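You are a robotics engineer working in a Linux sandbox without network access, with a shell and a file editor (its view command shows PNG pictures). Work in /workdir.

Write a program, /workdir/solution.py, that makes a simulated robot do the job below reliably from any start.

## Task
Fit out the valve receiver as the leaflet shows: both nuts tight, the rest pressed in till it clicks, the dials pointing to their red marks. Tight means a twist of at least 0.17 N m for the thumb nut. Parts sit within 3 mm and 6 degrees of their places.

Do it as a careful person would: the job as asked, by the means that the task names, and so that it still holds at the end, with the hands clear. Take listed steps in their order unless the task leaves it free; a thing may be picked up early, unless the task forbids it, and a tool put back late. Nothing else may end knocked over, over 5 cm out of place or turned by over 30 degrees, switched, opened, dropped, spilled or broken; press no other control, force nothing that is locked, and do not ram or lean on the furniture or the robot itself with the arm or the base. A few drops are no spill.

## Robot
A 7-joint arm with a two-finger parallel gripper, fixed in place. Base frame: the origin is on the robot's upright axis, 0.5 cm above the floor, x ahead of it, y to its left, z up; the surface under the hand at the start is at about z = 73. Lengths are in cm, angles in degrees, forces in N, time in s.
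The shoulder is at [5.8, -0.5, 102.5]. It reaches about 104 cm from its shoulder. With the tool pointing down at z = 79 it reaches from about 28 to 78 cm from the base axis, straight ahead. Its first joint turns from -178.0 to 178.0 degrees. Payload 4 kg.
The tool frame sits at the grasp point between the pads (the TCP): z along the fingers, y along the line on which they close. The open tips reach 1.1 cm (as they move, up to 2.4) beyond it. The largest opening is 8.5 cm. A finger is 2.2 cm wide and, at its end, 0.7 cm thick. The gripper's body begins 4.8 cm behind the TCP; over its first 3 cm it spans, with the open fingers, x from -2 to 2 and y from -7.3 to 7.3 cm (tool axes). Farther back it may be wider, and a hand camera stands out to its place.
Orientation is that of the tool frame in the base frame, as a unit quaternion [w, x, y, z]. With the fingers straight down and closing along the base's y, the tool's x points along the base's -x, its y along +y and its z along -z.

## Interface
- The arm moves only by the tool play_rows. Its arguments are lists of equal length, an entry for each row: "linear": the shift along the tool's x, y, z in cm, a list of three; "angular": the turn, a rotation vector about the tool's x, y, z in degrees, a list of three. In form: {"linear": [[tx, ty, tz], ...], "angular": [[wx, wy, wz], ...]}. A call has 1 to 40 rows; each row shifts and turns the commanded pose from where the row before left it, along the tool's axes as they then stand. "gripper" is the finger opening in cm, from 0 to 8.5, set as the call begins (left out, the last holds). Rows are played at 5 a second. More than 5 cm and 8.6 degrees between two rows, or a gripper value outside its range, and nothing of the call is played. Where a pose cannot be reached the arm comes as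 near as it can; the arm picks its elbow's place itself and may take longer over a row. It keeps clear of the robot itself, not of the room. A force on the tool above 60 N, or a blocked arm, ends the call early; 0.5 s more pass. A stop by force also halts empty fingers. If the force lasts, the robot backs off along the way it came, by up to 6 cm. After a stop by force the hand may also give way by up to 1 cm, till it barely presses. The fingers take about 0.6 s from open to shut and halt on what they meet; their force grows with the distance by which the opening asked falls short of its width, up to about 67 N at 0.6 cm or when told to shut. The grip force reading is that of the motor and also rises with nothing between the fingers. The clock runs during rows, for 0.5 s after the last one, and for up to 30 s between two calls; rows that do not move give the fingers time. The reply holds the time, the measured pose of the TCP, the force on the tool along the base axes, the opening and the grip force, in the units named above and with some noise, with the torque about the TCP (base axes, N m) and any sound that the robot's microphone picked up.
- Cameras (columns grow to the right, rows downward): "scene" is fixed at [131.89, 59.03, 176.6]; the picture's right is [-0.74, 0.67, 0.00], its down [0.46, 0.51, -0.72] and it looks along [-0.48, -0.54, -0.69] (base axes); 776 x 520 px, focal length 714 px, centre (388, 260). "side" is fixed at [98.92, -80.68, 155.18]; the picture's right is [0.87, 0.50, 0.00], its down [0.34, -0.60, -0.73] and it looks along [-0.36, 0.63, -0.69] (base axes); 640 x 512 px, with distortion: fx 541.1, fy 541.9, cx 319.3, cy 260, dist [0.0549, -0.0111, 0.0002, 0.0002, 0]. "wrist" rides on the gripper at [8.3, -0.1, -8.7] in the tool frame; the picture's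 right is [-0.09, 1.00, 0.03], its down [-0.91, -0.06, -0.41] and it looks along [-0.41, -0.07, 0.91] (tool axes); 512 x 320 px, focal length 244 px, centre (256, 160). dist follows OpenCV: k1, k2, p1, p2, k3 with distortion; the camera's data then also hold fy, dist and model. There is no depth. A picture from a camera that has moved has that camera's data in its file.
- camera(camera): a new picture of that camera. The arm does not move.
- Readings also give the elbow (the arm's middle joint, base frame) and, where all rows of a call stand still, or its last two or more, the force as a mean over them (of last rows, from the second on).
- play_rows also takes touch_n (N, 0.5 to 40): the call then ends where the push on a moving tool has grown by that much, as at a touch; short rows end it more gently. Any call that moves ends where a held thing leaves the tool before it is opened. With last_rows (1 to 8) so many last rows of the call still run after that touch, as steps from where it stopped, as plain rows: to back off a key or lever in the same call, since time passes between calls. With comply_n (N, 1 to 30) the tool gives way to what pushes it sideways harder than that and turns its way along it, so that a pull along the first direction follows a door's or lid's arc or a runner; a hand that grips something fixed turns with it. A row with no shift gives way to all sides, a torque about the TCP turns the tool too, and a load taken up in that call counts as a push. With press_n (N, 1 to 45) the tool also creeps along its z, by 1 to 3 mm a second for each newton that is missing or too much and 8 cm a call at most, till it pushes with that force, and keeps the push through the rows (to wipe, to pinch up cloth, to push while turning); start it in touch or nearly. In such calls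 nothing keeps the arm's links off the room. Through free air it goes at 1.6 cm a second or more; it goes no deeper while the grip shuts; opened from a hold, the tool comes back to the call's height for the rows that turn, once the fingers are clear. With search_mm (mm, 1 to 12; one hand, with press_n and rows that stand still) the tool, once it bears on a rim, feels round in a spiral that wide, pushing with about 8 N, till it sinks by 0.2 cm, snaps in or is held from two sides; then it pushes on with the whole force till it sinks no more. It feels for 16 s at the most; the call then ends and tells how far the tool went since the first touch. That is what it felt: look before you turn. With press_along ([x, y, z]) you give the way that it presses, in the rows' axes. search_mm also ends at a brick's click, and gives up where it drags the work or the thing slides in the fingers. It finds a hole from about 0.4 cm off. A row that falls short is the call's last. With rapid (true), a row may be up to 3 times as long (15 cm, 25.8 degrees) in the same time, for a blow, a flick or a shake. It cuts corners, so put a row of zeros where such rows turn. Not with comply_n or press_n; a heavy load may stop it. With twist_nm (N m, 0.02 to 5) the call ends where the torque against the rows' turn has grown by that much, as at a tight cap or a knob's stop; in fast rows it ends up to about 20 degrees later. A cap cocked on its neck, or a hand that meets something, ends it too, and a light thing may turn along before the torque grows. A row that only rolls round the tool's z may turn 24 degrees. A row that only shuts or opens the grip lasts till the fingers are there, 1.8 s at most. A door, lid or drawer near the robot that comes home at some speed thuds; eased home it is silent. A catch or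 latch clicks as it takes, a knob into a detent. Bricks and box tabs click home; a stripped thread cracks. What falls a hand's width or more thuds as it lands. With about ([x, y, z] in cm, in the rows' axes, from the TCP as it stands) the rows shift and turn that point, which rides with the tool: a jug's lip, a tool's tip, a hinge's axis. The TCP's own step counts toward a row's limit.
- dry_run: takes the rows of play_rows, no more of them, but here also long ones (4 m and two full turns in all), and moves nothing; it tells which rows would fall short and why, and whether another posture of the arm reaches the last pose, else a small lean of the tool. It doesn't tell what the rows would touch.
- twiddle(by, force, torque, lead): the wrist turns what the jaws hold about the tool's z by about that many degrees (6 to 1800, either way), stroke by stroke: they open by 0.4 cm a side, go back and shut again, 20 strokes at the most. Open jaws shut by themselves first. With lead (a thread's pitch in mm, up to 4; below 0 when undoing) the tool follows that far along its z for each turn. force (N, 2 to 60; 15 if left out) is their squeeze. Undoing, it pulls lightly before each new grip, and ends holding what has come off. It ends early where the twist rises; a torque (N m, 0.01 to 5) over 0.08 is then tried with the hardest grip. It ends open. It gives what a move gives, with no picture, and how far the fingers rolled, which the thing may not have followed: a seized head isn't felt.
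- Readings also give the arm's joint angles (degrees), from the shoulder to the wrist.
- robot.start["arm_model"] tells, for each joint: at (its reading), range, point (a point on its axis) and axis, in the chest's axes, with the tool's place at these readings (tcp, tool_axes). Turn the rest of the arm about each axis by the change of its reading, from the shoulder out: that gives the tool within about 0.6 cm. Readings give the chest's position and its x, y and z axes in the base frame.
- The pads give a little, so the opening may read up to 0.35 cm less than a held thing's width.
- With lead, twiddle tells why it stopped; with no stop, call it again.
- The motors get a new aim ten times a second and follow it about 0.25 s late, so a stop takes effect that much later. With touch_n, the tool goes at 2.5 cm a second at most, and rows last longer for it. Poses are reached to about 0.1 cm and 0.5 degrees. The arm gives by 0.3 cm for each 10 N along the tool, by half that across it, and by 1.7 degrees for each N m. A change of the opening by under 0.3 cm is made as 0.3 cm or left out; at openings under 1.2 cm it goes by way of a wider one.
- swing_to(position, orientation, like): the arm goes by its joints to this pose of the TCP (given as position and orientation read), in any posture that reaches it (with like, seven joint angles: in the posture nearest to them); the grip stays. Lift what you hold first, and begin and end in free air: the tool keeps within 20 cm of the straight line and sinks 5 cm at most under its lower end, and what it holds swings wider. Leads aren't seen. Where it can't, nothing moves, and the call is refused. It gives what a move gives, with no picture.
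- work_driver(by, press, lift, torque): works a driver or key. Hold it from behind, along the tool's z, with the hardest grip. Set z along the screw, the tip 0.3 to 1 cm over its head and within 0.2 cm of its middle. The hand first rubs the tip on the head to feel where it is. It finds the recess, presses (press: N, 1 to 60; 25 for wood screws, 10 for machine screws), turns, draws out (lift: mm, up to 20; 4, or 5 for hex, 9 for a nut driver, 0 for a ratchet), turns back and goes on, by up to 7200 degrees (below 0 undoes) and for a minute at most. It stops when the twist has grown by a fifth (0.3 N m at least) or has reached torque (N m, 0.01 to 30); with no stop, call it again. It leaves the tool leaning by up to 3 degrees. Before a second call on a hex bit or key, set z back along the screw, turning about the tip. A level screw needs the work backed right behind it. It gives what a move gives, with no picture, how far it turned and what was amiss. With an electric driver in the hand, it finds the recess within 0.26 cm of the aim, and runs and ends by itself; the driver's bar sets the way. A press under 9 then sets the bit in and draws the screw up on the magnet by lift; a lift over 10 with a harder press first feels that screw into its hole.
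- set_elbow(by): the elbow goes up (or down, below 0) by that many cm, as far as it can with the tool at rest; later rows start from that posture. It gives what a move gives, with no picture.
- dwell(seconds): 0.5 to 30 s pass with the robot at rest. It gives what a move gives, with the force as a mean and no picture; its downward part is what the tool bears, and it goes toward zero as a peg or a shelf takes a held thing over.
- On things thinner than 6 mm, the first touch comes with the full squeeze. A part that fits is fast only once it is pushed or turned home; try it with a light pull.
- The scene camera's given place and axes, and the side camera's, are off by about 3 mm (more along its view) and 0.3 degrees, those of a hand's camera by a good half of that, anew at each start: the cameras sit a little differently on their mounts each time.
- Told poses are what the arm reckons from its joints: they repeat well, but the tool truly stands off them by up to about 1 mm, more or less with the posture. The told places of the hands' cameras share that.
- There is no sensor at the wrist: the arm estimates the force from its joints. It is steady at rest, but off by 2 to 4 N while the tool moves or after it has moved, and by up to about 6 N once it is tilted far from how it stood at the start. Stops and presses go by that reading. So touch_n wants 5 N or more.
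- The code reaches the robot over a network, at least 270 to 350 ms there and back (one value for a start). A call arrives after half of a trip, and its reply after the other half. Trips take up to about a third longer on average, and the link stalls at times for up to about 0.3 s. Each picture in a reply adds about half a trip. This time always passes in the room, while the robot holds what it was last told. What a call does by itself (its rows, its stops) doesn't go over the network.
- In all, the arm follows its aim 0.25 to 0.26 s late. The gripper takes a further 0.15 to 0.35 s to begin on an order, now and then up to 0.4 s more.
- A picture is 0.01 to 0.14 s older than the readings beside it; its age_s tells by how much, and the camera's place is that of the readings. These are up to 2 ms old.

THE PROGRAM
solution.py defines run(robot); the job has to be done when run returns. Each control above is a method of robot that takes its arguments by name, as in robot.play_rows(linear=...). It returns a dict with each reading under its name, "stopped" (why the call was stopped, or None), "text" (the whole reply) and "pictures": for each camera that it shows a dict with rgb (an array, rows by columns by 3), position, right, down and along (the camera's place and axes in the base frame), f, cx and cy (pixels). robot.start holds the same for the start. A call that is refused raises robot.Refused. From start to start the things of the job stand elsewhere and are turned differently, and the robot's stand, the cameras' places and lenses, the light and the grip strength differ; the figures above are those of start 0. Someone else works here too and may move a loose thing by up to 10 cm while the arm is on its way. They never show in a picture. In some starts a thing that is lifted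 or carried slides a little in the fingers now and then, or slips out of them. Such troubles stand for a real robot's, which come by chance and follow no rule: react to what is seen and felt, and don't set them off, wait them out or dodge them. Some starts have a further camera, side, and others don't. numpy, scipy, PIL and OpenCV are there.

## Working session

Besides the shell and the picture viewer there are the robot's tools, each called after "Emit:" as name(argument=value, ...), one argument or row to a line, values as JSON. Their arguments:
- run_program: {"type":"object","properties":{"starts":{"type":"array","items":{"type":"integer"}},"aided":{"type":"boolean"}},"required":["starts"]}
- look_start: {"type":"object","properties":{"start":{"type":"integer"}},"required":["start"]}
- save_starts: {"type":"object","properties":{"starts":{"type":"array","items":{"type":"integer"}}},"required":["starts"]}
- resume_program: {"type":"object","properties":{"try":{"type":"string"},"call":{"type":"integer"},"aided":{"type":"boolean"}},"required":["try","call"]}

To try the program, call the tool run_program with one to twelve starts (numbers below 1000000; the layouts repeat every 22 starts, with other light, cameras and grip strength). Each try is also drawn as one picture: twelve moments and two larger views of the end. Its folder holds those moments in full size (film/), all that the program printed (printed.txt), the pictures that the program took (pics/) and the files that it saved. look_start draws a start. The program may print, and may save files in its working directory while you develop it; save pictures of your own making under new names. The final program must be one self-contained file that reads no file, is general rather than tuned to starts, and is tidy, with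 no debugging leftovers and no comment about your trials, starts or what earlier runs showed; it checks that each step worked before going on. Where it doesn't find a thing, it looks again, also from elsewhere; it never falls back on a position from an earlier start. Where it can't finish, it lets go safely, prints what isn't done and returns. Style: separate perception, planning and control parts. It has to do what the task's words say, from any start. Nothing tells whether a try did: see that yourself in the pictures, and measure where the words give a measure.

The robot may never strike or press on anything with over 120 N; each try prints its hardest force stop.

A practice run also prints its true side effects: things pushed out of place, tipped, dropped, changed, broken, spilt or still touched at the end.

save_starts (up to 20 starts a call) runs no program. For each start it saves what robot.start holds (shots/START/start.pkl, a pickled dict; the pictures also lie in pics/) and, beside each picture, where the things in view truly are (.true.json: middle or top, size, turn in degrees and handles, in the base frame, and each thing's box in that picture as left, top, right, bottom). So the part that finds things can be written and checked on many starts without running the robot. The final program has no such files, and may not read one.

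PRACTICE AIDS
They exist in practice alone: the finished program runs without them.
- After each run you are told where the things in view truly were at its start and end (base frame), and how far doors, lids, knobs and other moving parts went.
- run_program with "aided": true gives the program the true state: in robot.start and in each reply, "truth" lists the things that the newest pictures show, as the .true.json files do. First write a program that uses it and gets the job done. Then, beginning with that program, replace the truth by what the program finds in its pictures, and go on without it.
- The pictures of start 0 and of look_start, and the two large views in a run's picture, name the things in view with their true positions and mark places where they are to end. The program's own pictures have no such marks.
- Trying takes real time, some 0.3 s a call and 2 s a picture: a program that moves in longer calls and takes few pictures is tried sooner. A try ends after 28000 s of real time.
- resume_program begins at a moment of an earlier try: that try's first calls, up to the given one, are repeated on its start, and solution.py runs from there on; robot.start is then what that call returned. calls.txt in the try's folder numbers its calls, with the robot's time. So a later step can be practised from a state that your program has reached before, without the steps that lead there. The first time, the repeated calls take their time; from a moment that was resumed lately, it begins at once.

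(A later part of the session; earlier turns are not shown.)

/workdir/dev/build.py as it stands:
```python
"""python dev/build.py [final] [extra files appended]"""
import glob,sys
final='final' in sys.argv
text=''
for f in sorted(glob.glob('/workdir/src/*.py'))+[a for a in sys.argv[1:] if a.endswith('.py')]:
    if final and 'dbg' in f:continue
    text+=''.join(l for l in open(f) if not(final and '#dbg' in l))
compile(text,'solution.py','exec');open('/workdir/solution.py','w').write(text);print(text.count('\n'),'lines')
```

```bash
cd /workdir && cat src/90_dbg.py; cat tmp/x.py; cat dev/brief.py; cat dev/endcheck.py; head -20 tmp/end030.txt
```

```text
import os, time, pickle, builtins
np.set_printoptions(precision=2, suppress=True, linewidth=220, legacy='1.25')
_DBG = dict(file=None, truth=None, calls=0, time=0.0, n=0)


def log(*a):
    if _DBG['file']:
        builtins.print(*a, file=_DBG['file'], flush=True)


CAP, WALL_CAP, ONLY, FORCE_PUSH = 4200, 7200, (), ()


class Capped(BaseException):
    pass


class Spy:
    KNOWN = ('text', 'time', 'position', 'orientation', 'contact_force', 'torque', 'grip_width', 'grasp_force', 'joint angles', 'elbow',
             'chest position', 'chest axes', 'truth', 'pictures', "joints allow a turn about the tool's z of", 'mean force')

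    def __init__(self, robot):
        self._r, self.start, self.Refused = robot, robot.start, robot.Refused
        _DBG['file'] = open('log.txt', 'w')
        _DBG['t0'] = time.time()

    def __getattr__(self, name):
        def call(**k):
            if _DBG['time'] > CAP or time.time() - _DBG['t0'] > WALL_CAP:
                raise Capped
            short = {a: (np.round(b, 2).tolist() if not isinstance(b, (str, bool)) else b) for a, b in k.items() if a not in ('linear', 'angular', 'position', 'orientation', 'like', 'press_along', 'about')}
            if 'linear' in k:
                short = dict(n=len(k['linear']), d=np.sum(k['linear'], 0).round(2).tolist(), **short)
            try:
                r = getattr(self._r, name)(**k)
            except self.Refused as e:
                log('   .', name, 'REFUSED', e)
                raise
            finally:
                _DBG['calls'] += 1
            if r.get('truth'):
                _DBG['truth'] = r['truth']
            if name != 'camera' and 'position' in r:
                _DBG['time'] = r['time']
                ex = {a: (b.split(';')[0] if isinstance(b, str) else b) for a, b in r.items() if a not in self.KNOWN and b is not None and not a.startswith('stopped in')}
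                if 'like' in k and np.abs(np.array(k['like']) - r['joint angles']).max() > 8:
                    ex['WANTED'] = np.round(k['like'])
                log('   .', _DBG['calls'], r['time'], name[:5], short, 'p', r['position'], 'F', r.get('mean force', r['contact_force']), 'T', r['torque'], 'g', r['grip_width'], r['grasp_force'],
                    'q', np.round(r['joint angles']).astype(int).tolist(), ex or '')
            return r
        return call


def truth_of(part):
    key = {'orange coil': 'orange', 'green coil': 'green', 'pilot light': 'pilot', 'thumb nut': 'nut'}.get(part.kind.name, part.kind.name)
    ts = [t for t in _DBG['truth'] or [] if key in t['name']]
    if not ts or part.pose is None:
        return ''
    t = min(ts, key=lambda t: norm(t['centre'] - part.middle))
    return f"true-est {np.array(t['centre']) - part.middle} tilt {t['tilt']}/{angle_between(part.pose.axis, Z):.0f} yaw {t['yaw']}/{heading(part.pose.R[:, 0]):.0f}"


def overlay(view, items, centre=None, half=None, out=400):
    if centre is not None:
        u = view.project(np.array(centre)); k = out / 2 / (half * view.focal / norm(centre - view.camera.t)); off = out / 2 - k * u; size = (out, out)
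    else:
        k, off, size = 1, np.zeros(2), tuple(map(int, view.size))
    im = cv2.warpAffine(view.rgb[..., ::-1].copy(), np.array([[k, 0, off[0]], [0, k, off[1]]], float), size, flags=cv2.INTER_CUBIC)
    for n, (sh, po) in enumerate(items):
        t = Tracing(sh, po, view, items[:1] if n else ())
        for a, b in zip(view.project(po(t.points - t.spans * .2)) * k + off, view.project(po(t.points + t.spans * .2)) * k + off):
            if max(abs(a).max(), abs(b).max()) < 5000:
                cv2.line(im, tuple((a * 16).astype(int)), tuple((b * 16).astype(int)), (0, 255, 0) if n else (255, 0, 255), 1, cv2.LINE_AA, 4)
    return im


def plain(view):
    return dict(rgb=view.rgb, f=view.focal, centre=view.centre, camera=(view.camera.R, view.camera.t), opening=view.opening,
                tool=(view.tool.R, view.tool.t) if hasattr(view, 'tool') else None)


def state(fitter):
    B = fitter.bench
    return dict(scale=B.scale, table=B.table, cloth=B.cloth, table_outline=B.table_outline, seats=[p.seated for p in B.parts],
                poses=[p and (p.R, p.t) for p in [B.board, B.cabinet, B.leaflet] + [p.pose for p in B.parts]],
                mount=[(m.R, m.t) for m in (fitter.hand.mount.told, fitter.hand.mount.true)], joints=fitter.hand.joints, shoulder=fitter.hand.arm.shoulder)


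def report(fitter, tag, views, part=None):
    if not _DBG['file']:
        return
    B = fitter.bench
    _DBG['n'] += 1
    name = f"d{_DBG['n']:03d}_{tag}" + ('_' + part.kind.name.replace(' ', '') if part else '')
    if part is None:
        for p in B.parts:
            log('  ', p.kind.name, 'q %.2f' % p.quality, truth_of(p))
        ims = [overlay(v, B.screens()) for v in views]
        ims += [ims[0] * 0] * (-len(ims) % 3)
        im = np.vstack([np.hstack(ims[k:k + 3]) for k in range(0, len(ims), 3)])
    elif part.pose is None:
        log(name, 'not found')
        im = np.hstack([overlay(v, []) for v in views])
    else:
        log(name, 'q %.2f' % quality(part.shape, part.pose, views, B.screens(part, part.middle)), truth_of(part))
        im = np.hstack([overlay(v, [(part.shape, part.pose), (B.cabinet_shape, B.cabinet), (B.holder_shape, B.board)], part.middle, part.shape.radius + 2.5) for v in views])
    cv2.imwrite(name + '.jpg', im)
    with open('views.pkl', 'ab') as f:
        pickle.dump(dict(name=name, part=part and B.parts.index(part), state=state(fitter), truth=_DBG['truth'],
                         views=[{**plain(v), 'rgb': cv2.imencode('.jpg', v.rgb, [cv2.IMWRITE_JPEG_QUALITY, 96, cv2.IMWRITE_JPEG_SAMPLING_FACTOR, cv2.IMWRITE_JPEG_SAMPLING_FACTOR_444])[1]} for v in views]), f)


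def mark(fitter, part, attempt):
    log(f"== {part.kind.name} attempt {attempt} call {_DBG['calls']} t {_DBG['time']:.0f} cpu {time.process_time():.0f} wall {time.time() - _DBG['t0']:.0f}")
    with open('states.pkl', 'ab') as f:
        pickle.dump((_DBG['calls'], state(fitter)), f)
CAP, ONLY = 1000, (9, 11, 12)
force=''
import sys,re
# usage: brief.py RUN_START [regex] ; one line per attempt
run,s=sys.argv[1].split('_'); flt=sys.argv[2] if len(sys.argv)>2 else ''
out=[];pokes=[];nuts=[]
def flush():
    global pokes,nuts
    if pokes:
        h=lambda l:re.findall(r'-?\d+\.?\d*',l)[5]
        out[-1]+=f' P{len(pokes)}'+(f'(h{h(pokes[0])} {pokes[-1][5:pokes[-1].index("]")+1]})' if len(pokes)>1 else '')+';'
    if nuts:
        out[-1]+=f' NUT {len(nuts)}x sum {sum(a for a,b in nuts)} last {nuts[-3:]};'
    pokes=[];nuts=[]
for l in open(f'/workdir/runs/{int(run):03d}_start{s}/log.txt'):
    l=re.sub(r' +',' ',l.rstrip()).replace('[ ','[').replace(' ]',']')
    if l.startswith('poke'): pokes.append(l);continue
    if l.startswith('NUT'): nuts.append((int(l.split()[2]),float(l.split()[4])));continue
    if not l.startswith(' .') and '_stuck' not in l: flush()
    if l.startswith('=='):
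        m=re.match(r'== (.*) attempt (\d+) call (\d+) t (\d+)',l); out.append(f'{m[1]}#{m[2]} c{m[3]} t{m[4]}:')
    elif not out:
        if l.startswith('!'):print(l)
        continue
    elif l.startswith(' .'):
        for k in ('REFUSED','WANTED'):
            if k in l and not out[-1].endswith(k+';'): out[-1]+=' '+k+';'
        m=re.search(r"'heard': '([^']*)'",l)
        if m and m[1]!='snap': out[-1]+=' HEARD '+m[1]+';'
    elif l.startswith('plan'): w=l.split();out[-1]+=f' {w[1]} {w[2]}/{float(w[4]):.0f};'
    elif l.startswith('seating'): w=l.split();out[-1]+=f' S{w[1]}/{float(w[3]):.0f};'
    elif l.startswith('stroke'): w=l.split();out[-1]+=f' stroke {w[1]} {w[2]}/{float(w[4]):.0f};'
    elif l.startswith('laying'): out[-1]+=' L'+l[7:l.index('[')].strip()+';'
    elif l.startswith('hold'):
        if 'SLID' in l: out[-1]+=' SLID;'
    elif l.startswith('cabinet ['):
        v=[float(x) for x in re.findall(r'-?\d+\.\d*',l)]
        if max(map(abs,v[:3]))>0.3 or max(map(abs,v[3:6]))>1.2 or v[6]<.3: out[-1]+=f' CAB({v[0]:.1f} {v[1]:.1f} {v[2]:.1f} {v[5]:.1f} s{v[6]});'
    elif l.startswith(('searched','noclick')): out[-1]+=' '+l[:2]+l[l.index('['):l.index(']')+1]+';'
    elif l.startswith('pressed'): force=l.split()[1]
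    elif l.startswith('CLICK'): out[-1]+=f' CLICK{force};';force=''
    elif l.startswith(('TROUBLE','!')): out[-1]+=' '+l[:70]+';'
    elif re.match(r'd\d+_(inspect|search)',l): out[-1]+=' '+l[:4]+'s'*('search' in l)+(' q'+l.split()[2] if ' q ' in l else ' lost')+';'
    elif re.match(r'd\d+_done',l): out[-1]+=' '+l[:4];force=''
flush()
for o in out:
    if re.search(flt,o): print(o)
"""python dev/endcheck.py file: lines 'start: x y z yaw; ...' in the order cabinet, transformer, red, gold, silver, green, orange, cond x2, dial x2, pilot, nut x2, horn"""
import sys,numpy as np
np.set_printoptions(precision=2,suppress=True,linewidth=220)
names='cab trafo red gold silver green orange c1 c2 d1 d2 pilot n1 n2 horn'.split()
period=[360,180,90,90,90,180,180,180,180,360,360,0,0,0,360]
runs={}
for l in open(sys.argv[1]):
    if ':' not in l: continue
    s,r=l.split(':');a=np.array([[float(v) for v in p.split()] for p in r.split(';')])
    y=np.radians(a[0,3]);loc=(a[:,:2]-a[0,:2])@np.array([[np.cos(y),-np.sin(y)],[np.sin(y),np.cos(y)]])
    for i,k in((7,0),(9,0),(12,1)):
        if loc[i,k]>loc[i+1,k]:a[[i,i+1]]=a[[i+1,i]]
    runs[s]=a
def sim(A,B):
    a,b=A-A.mean(0),B-B.mean(0);U,S,V=np.linalg.svd(a.T@b);R=U@V;k=S.sum()/(a*a).sum();return k*a@R+B.mean(0),k,R
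ref=runs['118'][:,:3] if '118' in runs else np.load('/workdir/tmp/endref.npy')
ref=np.median([sim(a[:,:3],ref)[0] for a in runs.values()],0)
if '118' in runs:np.save('/workdir/tmp/endref.npy',ref)
for s,a in runs.items():
    f,k,R=sim(a[:,:3],ref);e=np.linalg.norm(f-ref,axis=1)/k
    dy=np.array([((v-a[0,3]+p/2)%p-p/2) if p else 0 for v,p in zip(a[:,3],period)])
    print(s,'size %.3f tilt %.1f worst place %.2f cm (%s) worst turn %.0f (%s) dials'%(1/k,np.degrees(np.arccos(min(R[2,2],1))),e.max(),names[e.argmax()],abs(dy).max(),names[abs(dy).argmax()]),dy[9:11],'nut dz',(f-ref)[12:14,2])
print('heights over cabinet middle',dict(zip(names,(ref[:,2]-ref[0,2]).round(2).tolist())))
22007: 49.2 18.9 78.2 38; 58.2 25.9 82.5 38; 41.7 19.5 84.1 -142; 46.0 22.7 84.3 -142; 50.2 26.0 84.4 128; 36.5 16.6 83.3 -143; 38.9 13.6 82.8 -142; 46.5 17.7 81.9 -142; 50.8 21.0 82.1 -142; 53.0 16.6 81.5 38; 47.6 12.5 81.3 38; 57.1 19.8 82.5 98; 61.2 22.2 81.8 -177; 55.3 29.8 81.6 -162; 42.6 8.0 85.7 39
44009: 58.5 42.8 77.3 30; 68.7 48.6 81.2 30; 51.6 44.4 83.5 -150; 56.1 47.0 83.5 -150; 60.8 49.8 83.5 -150; 45.9 42.2 83.0 -150; 47.8 38.8 82.4 29; 55.9 41.9 81.1 30; 60.6 44.7 81.1 30; 56.3 36.6 80.4 30; 62.2 40.0 80.4 31; 66.7 42.6 81.2 -178; 66.2 52.9 80.4 65; 71.1 44.5 80.4 138; 50.9 32.7 85.1 31
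88013: 49.0 47.9 77.4 38; 58.1 54.9 81.2 37; 42.0 48.4 83.5 38; 46.1 51.6 83.5 128; 50.2 54.9 83.5 -52; 36.8 45.6 82.9 38; 39.2 42.6 82.4 -141; 50.8 50.0 81.1 -142; 46.6 46.7 81.1 38; 47.7 41.6 80.5 38; 53.0 45.7 80.5 38; 57.0 48.8 81.3 -172; 55.1 58.7 80.5 65; 61.0 51.2 80.5 164; 43.0 37.1 85.0 38
110014: 51.7 36.4 78.0 -133; 44.1 28.2 81.7 47; 58.6 37.1 83.9 -133; 55.0 33.2 83.9 -43; 51.6 29.5 83.9 -133; 63.0 40.5 83.4 47; 60.3 43.0 82.8 47; 53.8 37.9 81.6 -133; 50.3 34.1 81.6 -133; 51.9 42.7 81.0 -134; 47.5 37.9 81.0 -133; 44.1 34.2 81.7 4; 40.7 31.3 81.0 -107; 47.5 25.1 81.0 33; 55.8 47.7 85.4 -132
154018: 65.5 -6.9 78.4 154; 54.7 -1.7 82.3 -26; 68.2 -13.7 84.7 -116; 63.4 -11.3 84.7 64; 58.5 -9.0 84.7 64; 73.2 -17.3 84.1 -26; 74.9 -13.7 83.5 154; 62.7 -6.2 82.2 154; 67.7 -8.6 82.2 154; 72.0 -5.2 81.5 154; 65.8 -2.2 81.5 155; 61.0 0.2 82.4 10; 52.7 -6.1 81.5 -139; 57.0 2.8 81.5 167; 78.4 -7.7 86.2 153
176019: 67.7 -7.3 78.7 -87; 68.2 -18.9 82.6 93; 72.2 -1.7 84.9 93; 72.5 -7.0 84.9 -87; 72.8 -12.3 84.9 -87; 72.9 4.3 84.3 93; 69.0 4.1 83.7 93; 68.4 -9.9 82.5 93; 68.1 -4.5 82.5 93; 63.1 -2.5 81.8 -87; 63.5 -9.2 81.8 -87; 63.8 -14.5 82.6 -157; 63.4 -19.2 81.8 -139; 73.1 -18.6 81.8 -33; 62.2 4.1 86.4 -86
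198020: 74.0 5.1 77.2 93; 73.6 16.5 81.0 -87; 69.9 -0.3 83.6 -177; 69.6 4.9 83.6 93; 69.3 10.1 83.6 -177; 69.1 -6.2 83.0 93; 72.9 -6.0 82.2 93; 73.5 7.8 81.0 93; 73.8 2.4 80.9 93; 78.3 7.1 80.0 92; 78.6 0.4 80.0 92; 78.1 12.2 80.9 132; 68.8 16.4 80.6 28; 78.4 16.8 80.0 78; 79.8 -6.1 84.4 93
220021: 56.0 32.8 78.5 131; 48.3 41.7 82.4 131; 55.9 25.6 84.7 131; 52.3 29.5 84.7 131; 48.9 33.6 84.7 131; 59.0 20.4 84.1 131; 62.0 22.9 83.6 131; 57.4 30.3 82.3 131; 53.8 34.4 82.3 132; 62.6 31.7 81.6 131; 58.1 36.9 81.6 131; 54.7 40.9 82.4 -67; 52.0 44.8 81.6 72; 44.7 38.4 81.6 101; 67.4 27.1 86.3 131
242000: 75.2 -13.3 77.2 1; 87.1 -13.1 80.7 -179; 69.9 -8.4 83.6 -89; 75.3 -8.3 83.5 -179; 80.9 -8.2 83.3 -179; 63.9 -7.5 83.3 1; 63.9 -11.5 82.7 1; 78.1 -12.6 80.9 1; 72.6 -12.7 81.1 0; 70.2 -17.7 80.5 1; 77.1 -17.6 80.3 2; 82.5 -17.5 80.9 70; 87.2 -18.0 79.9 3; 87.1 -8.2 79.9 84; 63.7 -18.4 85.5 1
264016: 72.4 -13.8 76.9 163; 62.0 -10.4 81.0 -18; 76.2 -19.7 82.6 163; 71.3 -18.2 82.8 163; 66.4 -16.7 83.0 163; 81.2 -22.3 81.9 163; 82.3 -18.8 81.3 -17; 74.8 -15.1 80.4 162; 69.9 -13.5 80.6 163; 72.1 -9.4 79.9 163; 78.3 -11.3 79.6 162; 67.4 -7.9 80.8 139; 60.5 -14.9 80.3 117; 63.3 -6.0 80.2 65; 84.7 -12.7 83.8 162
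```

```bash
cd /workdir && echo "CAP, ONLY = 1000, (8, 9)" > tmp/x.py && python dev/build.py tmp/x.py
```

```text
2921 lines
```

Emit:
run_program(
  starts=[54,55,56,57,59,61,62,63,64,66,67,69],
  aided=true,
)

```text
start 54: the program ran to its end; ended at 405 s after 173 calls; force stops 0; side effects: none; picture: runs/032_start54/film.png
truly, at the start (base frame, cm): receiver cabinet middle [60.3, -6.0, 78.5], turned 93.0 degrees; iron transformer middle [42.7, 24.6, 76.9], turned -79.0 degrees; red valve middle [59.7, -43.3, 75.7], turned -40.0 degrees; gold valve middle [51.9, -43.9, 76.0], turned 25.0 degrees; silver valve middle [48.8, -36.7, 76.3], turned -116.0 degrees; green tuning coil middle [59.8, -36.7, 78.6], turned 96.0 degrees; orange tuning coil middle [60.0, -23.2, 75.6], turned -36.0 degrees; plug-in condenser middle [70.9, -41.4, 74.8], turned -85.0 degrees; plug-in condenser middle [70.4, -38.3, 75.6], turned 2.0 degrees; tuning dial middle [65.8, 14.1, 76.0], turned -166.0 degrees; tuning dial middle [56.2, 26.4, 76.0], turned -177.0 degrees; pilot light middle [57.8, -30.3, 75.6], turned -102.0 degrees; thumb nut middle [48.4, 0.6, 75.8], turned 24.0 degrees; thumb nut middle [60.2, 31.2, 75.0], turned -21.0 degrees; loudspeaker horn middle [48.0, 13.8, 80.4], turned -174.0 degrees; receiver leaflet middle [34.4, -8.9, 87.4], turned 96.0 degrees
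truly, at the end (base frame, cm): receiver cabinet middle [60.4, -6.0, 78.5], turned 93.0 degrees; iron transformer middle [42.7, 24.6, 76.9], turned -79.0 degrees; red valve middle [59.7, -43.3, 75.7], turned -40.0 degrees; gold valve middle [51.9, -44.0, 76.0], turned 25.0 degrees; silver valve middle [48.8, -36.7, 76.3], turned -119.0 degrees; green tuning coil middle [55.3, -17.4, 84.0], turned 93.0 degrees; orange tuning coil middle [59.1, -17.2, 83.4], turned 93.0 degrees; plug-in condenser middle [70.9, -41.4, 74.8], turned -85.0 degrees; plug-in condenser middle [70.5, -38.3, 75.6], turned 2.0 degrees; tuning dial middle [65.8, 14.1, 76.0], turned -166.0 degrees; tuning dial middle [56.2, 26.4, 76.0], turned -177.0 degrees; pilot light middle [57.8, -30.3, 75.6], turned -102.0 degrees; thumb nut middle [48.4, 0.6, 75.8], turned 24.0 degrees; thumb nut middle [60.2, 31.2, 75.0], turned -21.0 degrees; loudspeaker horn middle [48.0, 13.8, 80.4], turned -174.0 degrees; receiver leaflet middle [34.4, -8.9, 87.4], turned 96.0 degrees

start 55: the simulator could not run this start; take another

start 56: the program ran to its end; ended at 226 s after 116 calls; force stops 0; side effects: none; picture: runs/032_start56/film.png
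truly, at the start (base frame, cm): receiver cabinet middle [60.5, 3.4, 77.8], turned 1.0 degrees; iron transformer middle [54.4, 32.9, 76.4], turned 91.0 degrees; red valve middle [49.8, -26.0, 75.9], turned -69.0 degrees; gold valve middle [43.6, -31.5, 75.2], turned 166.0 degrees; silver valve middle [73.6, -19.4, 75.2], turned -29.0 degrees; green tuning coil middle [58.1, -27.4, 78.0], turned 91.0 degrees; orange tuning coil middle [66.1, -35.0, 74.4], turned -158.0 degrees; plug-in condenser middle [69.8, -30.4, 74.9], turned 73.0 degrees; plug-in condenser middle [56.2, -35.0, 74.3], turned -50.0 degrees; tuning dial middle [69.8, 21.1, 75.1], turned 18.0 degrees; tuning dial middle [65.2, 33.0, 75.4], turned 86.0 degrees; pilot light middle [54.1, -27.5, 75.1], turned 157.0 degrees; thumb nut middle [60.4, 15.4, 75.3], turned -8.0 degrees; thumb nut middle [33.4, 30.0, 74.5], turned 95.0 degrees; loudspeaker horn middle [50.2, 22.4, 77.6], turned 4.0 degrees; receiver leaflet middle [35.0, 1.4, 86.9], turned 91.0 degrees
truly, at the end (base frame, cm): receiver cabinet middle [60.6, 3.4, 77.8], turned 1.0 degrees; iron transformer middle [54.5, 32.9, 76.4], turned 91.0 degrees; red valve middle [49.9, -26.0, 75.9], turned -69.0 degrees; gold valve middle [43.6, -31.5, 75.2], turned 166.0 degrees; silver valve middle [73.6, -19.4, 75.2], turned -29.0 degrees; green tuning coil middle [49.7, 8.8, 83.2], turned 1.0 degrees; orange tuning coil middle [49.8, 5.1, 82.7], turned -179.0 degrees; plug-in condenser middle [69.8, -30.4, 74.9], turned 74.0 degrees; plug-in condenser middle [56.2, -35.0, 74.3], turned -50.0 degrees; tuning dial middle [69.9, 21.1, 75.1], turned 18.0 degrees; tuning dial middle [65.2, 33.0, 75.4], turned 86.0 degrees; pilot light middle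 [54.2, -27.5, 75.1], turned 157.0 degrees; thumb nut middle [60.4, 15.4, 75.3], turned -8.0 degrees; thumb nut middle [33.4, 30.0, 74.5], turned 95.0 degrees; loudspeaker horn middle [50.2, 22.4, 77.6], turned 4.0 degrees; receiver leaflet middle [35.0, 1.4, 86.9], turned 91.0 degrees

start 57: the program ran to its end; ended at 422 s after 245 calls; force stops 0; side effects: none; picture: runs/032_start57/film.png
truly, at the start (base frame, cm): receiver cabinet middle [48.9, 47.8, 77.4], turned 39.0 degrees; iron transformer middle [18.2, 55.5, 75.9], turned 126.0 degrees; red valve middle [67.3, 17.2, 78.1], turned 139.0 degrees; gold valve middle [59.4, 19.9, 75.5], turned 146.0 degrees; silver valve middle [72.7, 28.7, 75.5], turned -10.0 degrees; green tuning coil middle [70.7, 23.1, 77.6], turned 139.0 degrees; orange tuning coil middle [72.5, 14.4, 74.2], turned -109.0 degrees; plug-in condenser middle [66.3, 32.4, 74.6], turned -41.0 degrees; plug-in condenser middle [75.3, 33.3, 74.6], turned 123.0 degrees; tuning dial middle [43.1, 64.1, 74.6], turned -161.0 degrees; tuning dial middle [29.8, 66.9, 74.9], turned -46.0 degrees; pilot light middle [77.9, 20.4, 73.8], turned -52.0 degrees; thumb nut middle [36.1, 56.3, 74.8], turned -81.0 degrees; thumb nut middle [23.4, 70.3, 74.0], turned -51.0 degrees; loudspeaker horn middle [27.4, 51.2, 79.4], turned -131.0 degrees; receiver leaflet middle [33.2, 25.5, 86.4], turned 139.0 degrees
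truly, at the end (base frame, cm): receiver cabinet middle [49.0, 47.8, 77.4], turned 39.0 degrees; iron transformer middle [18.2, 55.5, 75.9], turned 126.0 degrees; red valve middle [67.3, 17.2, 78.1], turned 139.0 degrees; gold valve middle [59.4, 19.9, 75.5], turned 146.0 degrees; silver valve middle [72.7, 28.7, 75.5], turned -10.0 degrees; green tuning coil middle [36.8, 45.3, 82.9], turned -140.0 degrees; orange tuning coil middle [39.2, 42.3, 82.4], turned 39.0 degrees; plug-in condenser middle [66.3, 32.5, 74.6], turned -41.0 degrees; plug-in condenser middle [75.3, 33.3, 74.6], turned 123.0 degrees; tuning dial middle [43.1, 64.1, 74.6], turned -161.0 degrees; tuning dial middle [29.8, 66.9, 74.9], turned -46.0 degrees; pilot light middle [77.9, 20.4, 73.8], turned -52.0 degrees; thumb nut middle [36.1, 56.3, 74.8], turned -81.0 degrees; thumb nut middle [23.4, 70.3, 74.0], turned -51.0 degrees; loudspeaker horn middle [27.4, 51.2, 79.4], turned -131.0 degrees; receiver leaflet middle [33.2, 25.5, 86.4], turned 139.0 degrees

start 59: the program ran to its end; ended at 384 s after 175 calls; force stops 0; side effects: none; picture: runs/032_start59/film.png
truly, at the start (base frame, cm): receiver cabinet middle [61.1, 28.9, 78.1], turned 21.0 degrees; iron transformer middle [37.9, 47.8, 76.6], turned -44.0 degrees; red valve middle [69.0, -2.0, 76.2], turned 66.0 degrees; gold valve middle [67.8, 4.3, 78.8], turned -51.0 degrees; silver valve middle [63.8, 7.6, 78.8], turned 43.0 degrees; green tuning coil middle [76.0, 4.5, 78.3], turned -52.0 degrees; orange tuning coil middle [70.8, 7.7, 75.4], turned -52.0 degrees; plug-in condenser middle [75.9, 10.1, 75.3], turned -73.0 degrees; plug-in condenser middle [79.6, 22.0, 74.6], turned -23.0 degrees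; tuning dial middle [52.4, 45.3, 75.7], turned -176.0 degrees; tuning dial middle [37.3, 61.2, 75.0], turned -165.0 degrees; pilot light middle [83.3, 10.2, 75.4], turned -144.0 degrees; thumb nut middle [50.9, 50.5, 75.5], turned 27.0 degrees; thumb nut middle [46.5, 53.6, 75.5], turned -91.0 degrees; loudspeaker horn middle [39.4, 39.0, 80.0], turned -141.0 degrees; receiver leaflet middle [41.1, 11.9, 87.2], turned 130.0 degrees
truly, at the end (base frame, cm): receiver cabinet middle [61.1, 28.9, 78.1], turned 20.0 degrees; iron transformer middle [38.0, 47.8, 76.6], turned -44.0 degrees; red valve middle [69.1, -2.0, 76.2], turned 66.0 degrees; gold valve middle [67.8, 4.3, 78.8], turned -51.0 degrees; silver valve middle [63.8, 7.6, 78.8], turned 43.0 degrees; green tuning coil middle [49.1, 30.3, 83.5], turned -159.0 degrees; orange tuning coil middle [50.4, 26.8, 82.9], turned 21.0 degrees; plug-in condenser middle [76.0, 10.1, 75.3], turned -73.0 degrees; plug-in condenser middle [79.6, 22.0, 74.6], turned -23.0 degrees; tuning dial middle [52.4, 45.3, 75.7], turned -176.0 degrees; tuning dial middle [37.3, 61.2, 75.0], turned -165.0 degrees; pilot light middle [83.3, 10.2, 75.4], turned -143.0 degrees; thumb nut middle [50.9, 50.5, 75.5], turned 27.0 degrees; thumb nut middle [46.5, 53.6, 75.5], turned -91.0 degrees; loudspeaker horn middle [39.4, 39.0, 80.0], turned -141.0 degrees; receiver leaflet middle [41.1, 11.9, 87.2], turned 130.0 degrees
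Setback with the orange coil: there is no way to take it.

start 61: the program ran to its end; ended at 317 s after 142 calls; force stops 0; side effects: none; picture: runs/032_start61/film.png
truly, at the start (base frame, cm): receiver cabinet middle [65.2, -23.4, 78.6], turned -173.0 degrees; iron transformer middle [48.0, 12.9, 77.1], turned 65.0 degrees; red valve middle [44.2, -55.2, 76.2], turned -4.0 degrees; gold valve middle [45.6, -43.8, 79.3], turned -95.0 degrees; silver valve middle [40.3, -45.3, 76.3], turned 114.0 degrees; green tuning coil middle [51.6, -49.4, 78.7], turned 85.0 degrees; orange tuning coil middle [39.3, -55.3, 75.1], turned -110.0 degrees; plug-in condenser middle [62.2, -51.3, 75.8], turned 178.0 degrees; plug-in condenser middle [56.5, -41.9, 75.8], turned 97.0 degrees; tuning dial middle [68.2, -8.4, 75.8], turned 56.0 degrees; tuning dial middle [62.3, 15.2, 75.4], turned -142.0 degrees; pilot light middle [57.9, -57.6, 75.1], turned -56.0 degrees; thumb nut middle [60.3, -9.5, 76.0], turned -95.0 degrees; thumb nut middle [58.6, 1.3, 76.0], turned -29.0 degrees; loudspeaker horn middle [49.5, 0.7, 80.5], turned 175.0 degrees; receiver leaflet middle [31.8, -18.3, 87.7], turned 85.0 degrees
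truly, at the end (base frame, cm): receiver cabinet middle [65.2, -23.4, 78.6], turned -173.0 degrees; iron transformer middle [48.0, 13.0, 77.1], turned 65.0 degrees; red valve middle [44.1, -55.2, 76.2], turned -5.0 degrees; gold valve middle [45.6, -43.8, 79.3], turned -95.0 degrees; silver valve middle [40.3, -45.3, 76.3], turned 114.0 degrees; green tuning coil middle [76.8, -27.6, 83.3], turned -172.0 degrees; orange tuning coil middle [76.3, -23.9, 82.8], turned 8.0 degrees; plug-in condenser middle [62.2, -51.3, 75.8], turned 178.0 degrees; plug-in condenser middle [56.5, -41.9, 75.8], turned 97.0 degrees; tuning dial middle [68.2, -8.4, 75.8], turned 56.0 degrees; tuning dial middle [62.3, 15.2, 75.4], turned -142.0 degrees; pilot light middle [57.9, -57.6, 75.1], turned -56.0 degrees; thumb nut middle [60.3, -9.5, 76.0], turned -95.0 degrees; thumb nut middle [58.6, 1.3, 76.0], turned -29.0 degrees; loudspeaker horn middle [49.5, 0.7, 80.5], turned 175.0 degrees; teal project board middle [54.3, -20.3, 76.7], turned 85.0 degrees

start 62: the program ran to its end; ended at 381 s after 169 calls; force stops 0; side effects: none; picture: runs/032_start62/film.png
truly, at the start (base frame, cm): receiver cabinet middle [65.4, -6.9, 78.4], turned 154.0 degrees; iron transformer middle [50.4, 19.1, 76.8], turned 104.0 degrees; red valve middle [47.6, -38.8, 76.3], turned -154.0 degrees; gold valve middle [67.9, -35.9, 76.3], turned 14.0 degrees; silver valve middle [50.7, -30.8, 79.1], turned 93.0 degrees; green tuning coil middle [59.7, -40.1, 78.4], turned -76.0 degrees; orange tuning coil middle [60.9, -31.5, 75.4], turned -178.0 degrees; plug-in condenser middle [49.2, -48.7, 75.0], turned 73.0 degrees; plug-in condenser middle [64.4, -48.2, 74.6],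 turned 82.0 degrees; tuning dial middle [63.7, 13.0, 75.8], turned 143.0 degrees; tuning dial middle [62.0, 19.4, 75.8], turned 85.0 degrees; pilot light middle [66.4, -32.0, 75.4], turned 151.0 degrees; thumb nut middle [55.4, 11.1, 75.6], turned 5.0 degrees; thumb nut middle [62.3, 26.3, 74.8], turned 102.0 degrees; loudspeaker horn middle [48.4, 10.3, 80.4], turned -177.0 degrees; receiver leaflet middle [34.1, -12.5, 87.2], turned 93.0 degrees
truly, at the end (base frame, cm): receiver cabinet middle [65.4, -6.9, 78.4], turned 154.0 degrees; iron transformer middle [50.4, 19.1, 76.8], turned 104.0 degrees; red valve middle [47.6, -38.9, 76.4], turned -154.0 degrees; gold valve middle [68.0, -35.9, 76.4], turned 14.0 degrees; silver valve middle [50.7, -30.8, 79.1], turned 93.0 degrees; green tuning coil middle [73.1, -17.3, 84.1], turned 154.0 degrees; orange tuning coil middle [74.8, -13.7, 83.5], turned -26.0 degrees; plug-in condenser middle [49.2, -48.7, 75.0], turned 74.0 degrees; plug-in condenser middle [64.4, -48.2, 74.6], turned 82.0 degrees; tuning dial middle [62.4, 8.2, 75.8], turned 147.0 degrees; tuning dial middle [62.0, 19.4, 75.8], turned 85.0 degrees; pilot light middle [66.4, -32.0, 75.5], turned 152.0 degrees; thumb nut middle [55.5, 11.1, 75.6], turned 5.0 degrees; thumb nut middle [62.3, 26.3, 74.8], turned 102.0 degrees; loudspeaker horn middle [48.4, 10.3, 80.4], turned -177.0 degrees; teal project board middle [56.7, -11.3, 76.4], turned 93.0 degrees

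start 63: the program ran to its end; ended at 337 s after 154 calls; force stops 0; side effects: none; picture: runs/032_start63/film.png
truly, at the start (base frame, cm): receiver cabinet middle [67.5, -7.3, 78.7], turned -87.0 degrees; iron transformer middle [55.5, 21.9, 77.1], turned 94.0 degrees; red valve middle [41.6, -45.4, 75.9], turned 45.0 degrees; gold valve middle [42.8, -34.6, 75.9], turned -109.0 degrees; silver valve middle [71.4, -33.4, 76.2], turned 107.0 degrees; green tuning coil middle [58.2, -38.8, 78.9], turned 90.0 degrees; orange tuning coil middle [58.7, -45.5, 75.4], turned -154.0 degrees; plug-in condenser middle [57.5, -24.9, 75.8], turned 169.0 degrees; plug-in condenser middle [70.8, -43.4, 75.2], turned 72.0 degrees; tuning dial middle [70.7, 12.6, 75.9], turned -67.0 degrees; tuning dial middle [62.1, 15.6, 76.2], turned -64.0 degrees; pilot light middle [65.1, -36.5, 75.8], turned -94.0 degrees; thumb nut middle [48.7, -1.4, 76.0], turned -111.0 degrees; thumb nut middle [60.5, 33.9, 75.2], turned 104.0 degrees; loudspeaker horn middle [51.2, 13.4, 80.7], turned 180.0 degrees; receiver leaflet middle [35.6, -8.2, 87.6], turned 90.0 degrees
truly, at the end (base frame, cm): receiver cabinet middle [67.6, -7.2, 78.7], turned -87.0 degrees; iron transformer middle [55.5, 21.9, 77.1], turned 94.0 degrees; red valve middle [41.6, -45.4, 75.9], turned 45.0 degrees; gold valve middle [42.8, -34.6, 75.9], turned -109.0 degrees; silver valve middle [71.4, -33.4, 76.2], turned 107.0 degrees; green tuning coil middle [72.8, 4.4, 84.3], turned 94.0 degrees; orange tuning coil middle [68.9, 4.1, 83.7], turned -87.0 degrees; plug-in condenser middle [57.5, -24.9, 75.8], turned 169.0 degrees; plug-in condenser middle [70.8, -43.4, 75.2], turned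 72.0 degrees; tuning dial middle [70.8, 12.6, 75.9], turned -67.0 degrees; tuning dial middle [62.1, 15.6, 76.2], turned -64.0 degrees; pilot light middle [65.1, -36.5, 75.8], turned -94.0 degrees; thumb nut middle [48.7, -1.4, 76.0], turned -111.0 degrees; thumb nut middle [60.5, 33.9, 75.2], turned 104.0 degrees; loudspeaker horn middle [51.2, 13.4, 80.7], turned 180.0 degrees; teal project board middle [58.2, -8.2, 76.7], turned 90.0 degrees
Setback with the orange coil: it slipped out of the fingers.

start 64: the program ran to its end; ended at 233 s after 108 calls; force stops 0; side effects: none; picture: runs/032_start64/film.png
truly, at the start (base frame, cm): receiver cabinet middle [77.8, 4.1, 77.1], turned 114.0 degrees; iron transformer middle [57.4, 40.1, 75.9], turned -80.0 degrees; red valve middle [41.5, -16.8, 74.7], turned 174.0 degrees; gold valve middle [70.9, -24.5, 75.2], turned -57.0 degrees; silver valve middle [49.1, -9.1, 75.5], turned 100.0 degrees; green tuning coil middle [57.6, -17.5, 77.4], turned 76.0 degrees; orange tuning coil middle [45.8, -23.3, 74.3], turned -90.0 degrees; plug-in condenser middle [71.9, -16.8, 73.8], turned 21.0 degrees; plug-in condenser middle [55.8, -10.7, 74.5], turned -111.0 degrees; tuning dial middle [68.1, 30.0, 74.9], turned 130.0 degrees; tuning dial middle [65.1, 50.6, 74.2], turned -122.0 degrees; pilot light middle [64.2, -27.3, 73.8], turned -121.0 degrees; thumb nut middle [58.9, 34.3, 74.7], turned -30.0 degrees; thumb nut middle [43.6, 44.3, 74.0], turned -155.0 degrees; loudspeaker horn middle [52.8, 31.4, 79.4], turned 179.0 degrees; receiver leaflet middle [36.5, 11.1, 86.4], turned 90.0 degrees
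truly, at the end (base frame, cm): receiver cabinet middle [77.9, 4.1, 77.1], turned 114.0 degrees; iron transformer middle [57.4, 40.1, 75.9], turned -80.0 degrees; red valve middle [41.5, -16.8, 74.7], turned 174.0 degrees; gold valve middle [70.9, -24.5, 75.2], turned -58.0 degrees; silver valve middle [49.1, -9.1, 75.5], turned 100.0 degrees; green tuning coil middle [77.4, -8.4, 82.7], turned -66.0 degrees; orange tuning coil middle [80.8, -6.8, 82.0], turned 114.0 degrees; plug-in condenser middle [71.9, -16.8, 73.8], turned 21.0 degrees; plug-in condenser middle [55.8, -10.7, 74.5], turned -111.0 degrees; tuning dial middle [68.1, 30.0, 74.9], turned 130.0 degrees; tuning dial middle [65.1, 50.6, 74.2], turned -122.0 degrees; pilot light middle [64.2, -27.3, 73.8], turned -121.0 degrees; thumb nut middle [58.9, 34.3, 74.7], turned -30.0 degrees; thumb nut middle [43.6, 44.3, 74.0], turned -155.0 degrees; loudspeaker horn middle [52.8, 31.4, 79.4], turned 179.0 degrees; teal project board middle [59.4, 10.1, 75.5], turned 89.0 degrees

start 66: the program ran to its end; ended at 349 s after 156 calls; force stops 0; side effects: none; picture: runs/032_start66/film.png
truly, at the start (base frame, cm): receiver cabinet middle [72.6, -12.7, 77.3], turned -1.0 degrees; iron transformer middle [42.3, 13.1, 75.6], turned 83.0 degrees; red valve middle [45.5, -51.0, 75.0], turned -161.0 degrees; gold valve middle [78.7, -44.0, 74.7], turned 172.0 degrees; silver valve middle [45.6, -32.1, 75.4], turned 172.0 degrees; green tuning coil middle [56.8, -45.0, 77.6], turned 90.0 degrees; orange tuning coil middle [58.9, -31.3, 74.5], turned 77.0 degrees; plug-in condenser middle [59.9, -48.1, 74.5], turned -62.0 degrees; plug-in condenser middle [46.7, -44.5, 74.5],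 turned 159.0 degrees; tuning dial middle [63.9, -0.8, 74.9], turned -63.0 degrees; tuning dial middle [64.2, 21.4, 74.9], turned -78.0 degrees; pilot light middle [45.9, -37.3, 74.5], turned 1.0 degrees; thumb nut middle [54.3, -2.2, 74.7], turned 46.0 degrees; thumb nut middle [58.4, 12.4, 74.7], turned 175.0 degrees; loudspeaker horn middle [53.9, 5.8, 77.0], turned 79.0 degrees; receiver leaflet middle [34.2, -14.1, 86.3], turned 90.0 degrees
truly, at the end (base frame, cm): receiver cabinet middle [72.6, -12.7, 77.3], turned 0.0 degrees; iron transformer middle [42.3, 13.1, 75.6], turned 83.0 degrees; red valve middle [45.5, -51.0, 75.0], turned -161.0 degrees; gold valve middle [78.7, -44.0, 74.7], turned 172.0 degrees; silver valve middle [45.6, -32.1, 75.4], turned 172.0 degrees; green tuning coil middle [61.5, -6.8, 83.4], turned 179.0 degrees; orange tuning coil middle [61.4, -10.7, 82.9], turned -1.0 degrees; plug-in condenser middle [60.0, -48.1, 74.5], turned -62.0 degrees; plug-in condenser middle [46.8, -44.6, 74.5], turned 159.0 degrees; tuning dial middle [63.9, -0.8, 74.9], turned -63.0 degrees; tuning dial middle [64.2, 21.4, 74.9], turned -78.0 degrees; pilot light middle [45.9, -37.4, 74.5], turned 1.0 degrees; thumb nut middle [54.3, -2.2, 74.7], turned 46.0 degrees; thumb nut middle [58.4, 12.4, 74.7], turned 175.0 degrees; loudspeaker horn middle [53.9, 5.8, 77.0], turned 79.0 degrees; teal project board middle [56.7, -14.0, 75.5], turned 90.0 degrees

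start 67: the program ran to its end; ended at 357 s after 159 calls; force stops 0; side effects: none; picture: runs/032_start67/film.png
truly, at the start (base frame, cm): receiver cabinet middle [60.9, 4.2, 78.5], turned 83.0 degrees; iron transformer middle [54.4, 34.4, 77.0], turned 95.0 degrees; red valve middle [42.1, -30.9, 75.9], turned -132.0 degrees; gold valve middle [66.7, -31.2, 75.8], turned 111.0 degrees; silver valve middle [47.7, -16.2, 76.6], turned -90.0 degrees; green tuning coil middle [54.9, -25.0, 78.7], turned 83.0 degrees; orange tuning coil middle [65.8, -15.5, 75.7], turned 141.0 degrees; plug-in condenser middle [65.4, -23.5, 75.7], turned -55.0 degrees; plug-in condenser middle [57.0, -28.9, 75.7], turned 133.0 degrees; tuning dial middle [68.4, 22.0, 76.1], turned 110.0 degrees; tuning dial middle [69.4, 38.8, 75.8], turned -26.0 degrees; pilot light middle [66.5, -19.6, 75.7], turned 83.0 degrees; thumb nut middle [51.0, 15.7, 75.9], turned -94.0 degrees; thumb nut middle [62.0, 29.5, 75.9], turned 176.0 degrees; loudspeaker horn middle [53.2, 25.4, 78.3], turned 26.0 degrees; receiver leaflet middle [35.8, 6.1, 87.6], turned 83.0 degrees
truly, at the end (base frame, cm): receiver cabinet middle [60.9, 4.2, 78.5], turned 83.0 degrees; iron transformer middle [54.4, 34.4, 77.0], turned 95.0 degrees; red valve middle [42.1, -30.9, 75.9], turned -132.0 degrees; gold valve middle [66.7, -31.2, 75.8], turned 111.0 degrees; silver valve middle [47.7, -16.2, 76.6], turned -90.0 degrees; green tuning coil middle [54.0, -6.0, 84.0], turned -96.0 degrees; orange tuning coil middle [57.7, -6.4, 83.4], turned -97.0 degrees; plug-in condenser middle [65.4, -23.5, 75.7], turned -55.0 degrees; plug-in condenser middle [57.0, -29.0, 75.7], turned 133.0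 degrees; tuning dial middle [68.4, 22.0, 76.1], turned 110.0 degrees; tuning dial middle [69.4, 38.8, 75.8], turned -26.0 degrees; pilot light middle [66.6, -19.7, 75.7], turned 75.0 degrees; thumb nut middle [51.0, 15.7, 75.9], turned -94.0 degrees; thumb nut middle [62.0, 29.5, 75.9], turned 176.0 degrees; loudspeaker horn middle [53.2, 25.4, 78.3], turned 26.0 degrees; receiver leaflet middle [35.8, 6.1, 87.6], turned 83.0 degrees

start 69: the program ran to its end; ended at 474 s after 214 calls; force stops 0; side effects: none; picture: runs/032_start69/film.png
truly, at the start (base frame, cm): receiver cabinet middle [67.5, -9.5, 77.8], turned 43.0 degrees; iron transformer middle [50.2, 21.6, 76.3], turned -73.0 degrees; red valve middle [50.5, -51.7, 75.1], turned 48.0 degrees; gold valve middle [63.4, -34.0, 75.9], turned -66.0 degrees; silver valve middle [53.9, -28.8, 78.5], turned 96.0 degrees; green tuning coil middle [61.8, -39.7, 78.0], turned 96.0 degrees; orange tuning coil middle [71.2, -25.9, 75.0], turned -113.0 degrees; plug-in condenser middle [72.2, -37.4, 74.9], turned -43.0 degrees; plug-in condenser middle [51.8, -39.7, 74.9], turned 140.0 degrees; tuning dial middle [69.3, 10.8, 75.1], turned -73.0 degrees; tuning dial middle [64.6, 19.3, 75.3], turned 106.0 degrees; pilot light middle [58.9, -41.7, 75.0], turned 33.0 degrees; thumb nut middle [66.0, 25.8, 75.1], turned 57.0 degrees; thumb nut middle [32.4, 14.0, 74.3], turned 79.0 degrees; loudspeaker horn middle [49.8, 11.0, 79.8], turned -174.0 degrees; receiver leaflet middle [35.8, -10.1, 86.7], turned 95.0 degrees
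truly, at the end (base frame, cm): receiver cabinet middle [67.5, -9.6, 77.8], turned 43.0 degrees; iron transformer middle [50.2, 21.6, 76.3], turned -73.0 degrees; red valve middle [50.5, -51.7, 75.1], turned 48.0 degrees; gold valve middle [63.4, -34.0, 75.9], turned -66.0 degrees; silver valve middle [54.0, -28.8, 78.5], turned 96.0 degrees; green tuning coil middle [55.4, -12.9, 83.4], turned 43.0 degrees; orange tuning coil middle [58.1, -15.7, 82.8], turned 43.0 degrees; plug-in condenser middle [72.2, -37.4, 74.9], turned -43.0 degrees; plug-in condenser middle [51.8, -39.7, 74.9], turned 140.0 degrees; tuning dial middle [69.3, 10.8, 75.1], turned -72.0 degrees; tuning dial middle [64.6, 19.3, 75.3], turned 106.0 degrees; pilot light middle [57.1, -34.2, 75.0], turned -172.0 degrees; thumb nut middle [66.0, 25.8, 75.1], turned 57.0 degrees; thumb nut middle [32.4, 14.0, 74.3], turned 79.0 degrees; loudspeaker horn middle [49.9, 11.0, 79.8], turned -174.0 degrees; receiver leaflet middle [35.8, -10.1, 86.7], turned 95.0 degrees
```

```bash
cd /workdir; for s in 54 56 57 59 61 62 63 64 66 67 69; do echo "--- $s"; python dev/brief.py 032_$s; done
```

```text
--- 54
orange coil#1 c46 t62: d002 q1.08; relay 8.1/15; L0.3;
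orange coil#2 c69 t144: d005 q1.13; relay 3.7/57; L0.3; P1; P1;
orange coil#3 c101 t238: d011 q0.64; direct 0.0/0; S0.0/0; P1; CLICK40; d016
green coil#1 c134 t316: d017 q0.75; direct 0.1/0; S0.1/1; P1; P1; CLICK40; d023
--- 56
orange coil#1 c46 t60: d002 q1.09; direct 7.1/25; S6.9/65; REFUSED; P1; CLICK40; d007
green coil#1 c83 t148: d008 q0.74; direct 0.3/0; S0.3/1; P1; CLICK30; d013
--- 57
!swing by rows
!swing by rows
!swing by rows
!swing by rows
!swing by rows
!swing by rows
!swing by rows
!swing by rows
!swing by rows
!swing by rows
!swing by rows
!swing by rows
orange coil#1 c124 t155: WANTED; d003 q1.06; relay 6.7/9; L0.0;
orange coil#2 c148 t228: d006 q1.04; relay 3.9/57; L1.1; REFUSED; P1; P1;
orange coil#3 c187 t311: CAB(-0.1 -0.7 -0.2 -0.3 s0.39); d012 q0.91; direct 0.0/0; S0.0/1; CAB(0.1 0.4 -0.1 -0.2 s0.42); P1; CLICK; d017
green coil#1 c218 t371: d018 q0.86; direct 0.3/0; S0.3/1; P1; CLICK; d023
--- 59
orange coil#1 c46 t61: d002 q1.12; TROUBLE there is no way to take it;
green coil#1 c52 t91: d003 q0.80; direct 0.0/0; S0.0/1; CAB(0.2 0.4 -0.1 -0.5 s0.49); P1; P1; CLICK40; d009
orange coil#4 c85 t180: d010 q1.08; relay 9.1/15; L0.1;
orange coil#5 c108 t234: d013 q0.98; relay 5.4/57; L1.8; REFUSED; P1;
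orange coil#6 c139 t302: d018 q0.66; direct 0.6/0; S0.6/2; P1; P1; CLICK30; d024
--- 61
orange coil#1 c49 t72: d002 q1.21; relay 4.4/57; L1.0; REFUSED;
orange coil#2 c75 t161: d005 q1.18; direct 7.0/57; S6.0/33; P1; P1; CLICK; d011
green coil#1 c110 t240: d012 q0.74; direct 0.7/24; S0.6/22; P1; CLICK12; d017
--- 62
orange coil#1 c47 t58: d002 q1.21; relay 9.0/0; L0.0;
orange coil#2 c69 t131: d005 q1.13; relay 5.7/57; L2.2; REFUSED; P1;
orange coil#3 c103 t216: d010 q0.26; direct 2.4/0; S1.9/0; P1; CLICK45; d015
green coil#1 c131 t285: d016 q0.87; direct 0.1/0; S0.7/1; P1; P1; CLICK45; d022
--- 63
orange coil#1 c46 t64: d002 q1.28; relay 7.3/6; L0.5;
orange coil#2 c69 t136: d005 q1.08; relay 4.5/50; L0.6; WANTED; HEARD thud; TROUBLE it slipped out of the fingers;
orange coil#3 c90 t187: d008s q1.09; d009 q1.08; direct 7.5/25; S7.3/65; P1; CLICK; d014
green coil#1 c125 t273: d015 q0.74; direct 0.1/0; S0.6/1; P1; CLICK; d020
--- 64
orange coil#1 c47 t64: d002 q1.15; direct 7.1/34; S6.8/63; P1; CLICK20; d007
green coil#1 c78 t154: CAB(-0.1 -0.0 -0.7 -0.3 s0.34); d008 q0.81; direct 0.4/12; S0.4/11; P1; CLICK12; d013
--- 66
orange coil#1 c46 t58: d002 q1.29; relay 6.5/0; L0.0;
orange coil#2 c68 t130: d005 q1.21; relay 3.7/57; L0.3; CAB(-0.3 -0.5 -0.4 0.3 s0.39); P1; P1;
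orange coil#3 c102 t228: d011 q0.77; direct 0.0/0; S0.0/2; P1; CLICK12; d016
green coil#1 c128 t289: d017 q0.69; direct 0.1/0; S0.1/2; P1; CLICK12; d022
--- 67
orange coil#1 c47 t59: d002 q1.12; relay 8.7/15; L0.3;
orange coil#2 c69 t134: d005 q0.86; relay 4.2/57; L3.8; REFUSED; CAB(0.1 -0.1 0.1 0.4 s0.28); P1; P1;
orange coil#3 c105 t220: d011 q0.35; direct 0.0/0; S0.0/1; P1; CLICK; d016
green coil#1 c131 t286: d017 q0.49; direct 0.3/0; S0.3/0; P1; CLICK; d022
--- 69
orange coil#1 c96 t172: d003 q1.19; relay 7.8/0; L0.1;
orange coil#2 c118 t238: d006 q1.17; relay 4.2/57; L1.3; P1; P1;
orange coil#3 c150 t317: d012 q0.34; direct 0.0/0; S0.0/0; P1; P1; P1; CLICK; d019
green coil#1 c184 t400: d020 q0.65; direct 0.1/0; S0.1/1; P1; CLICK; d025
```

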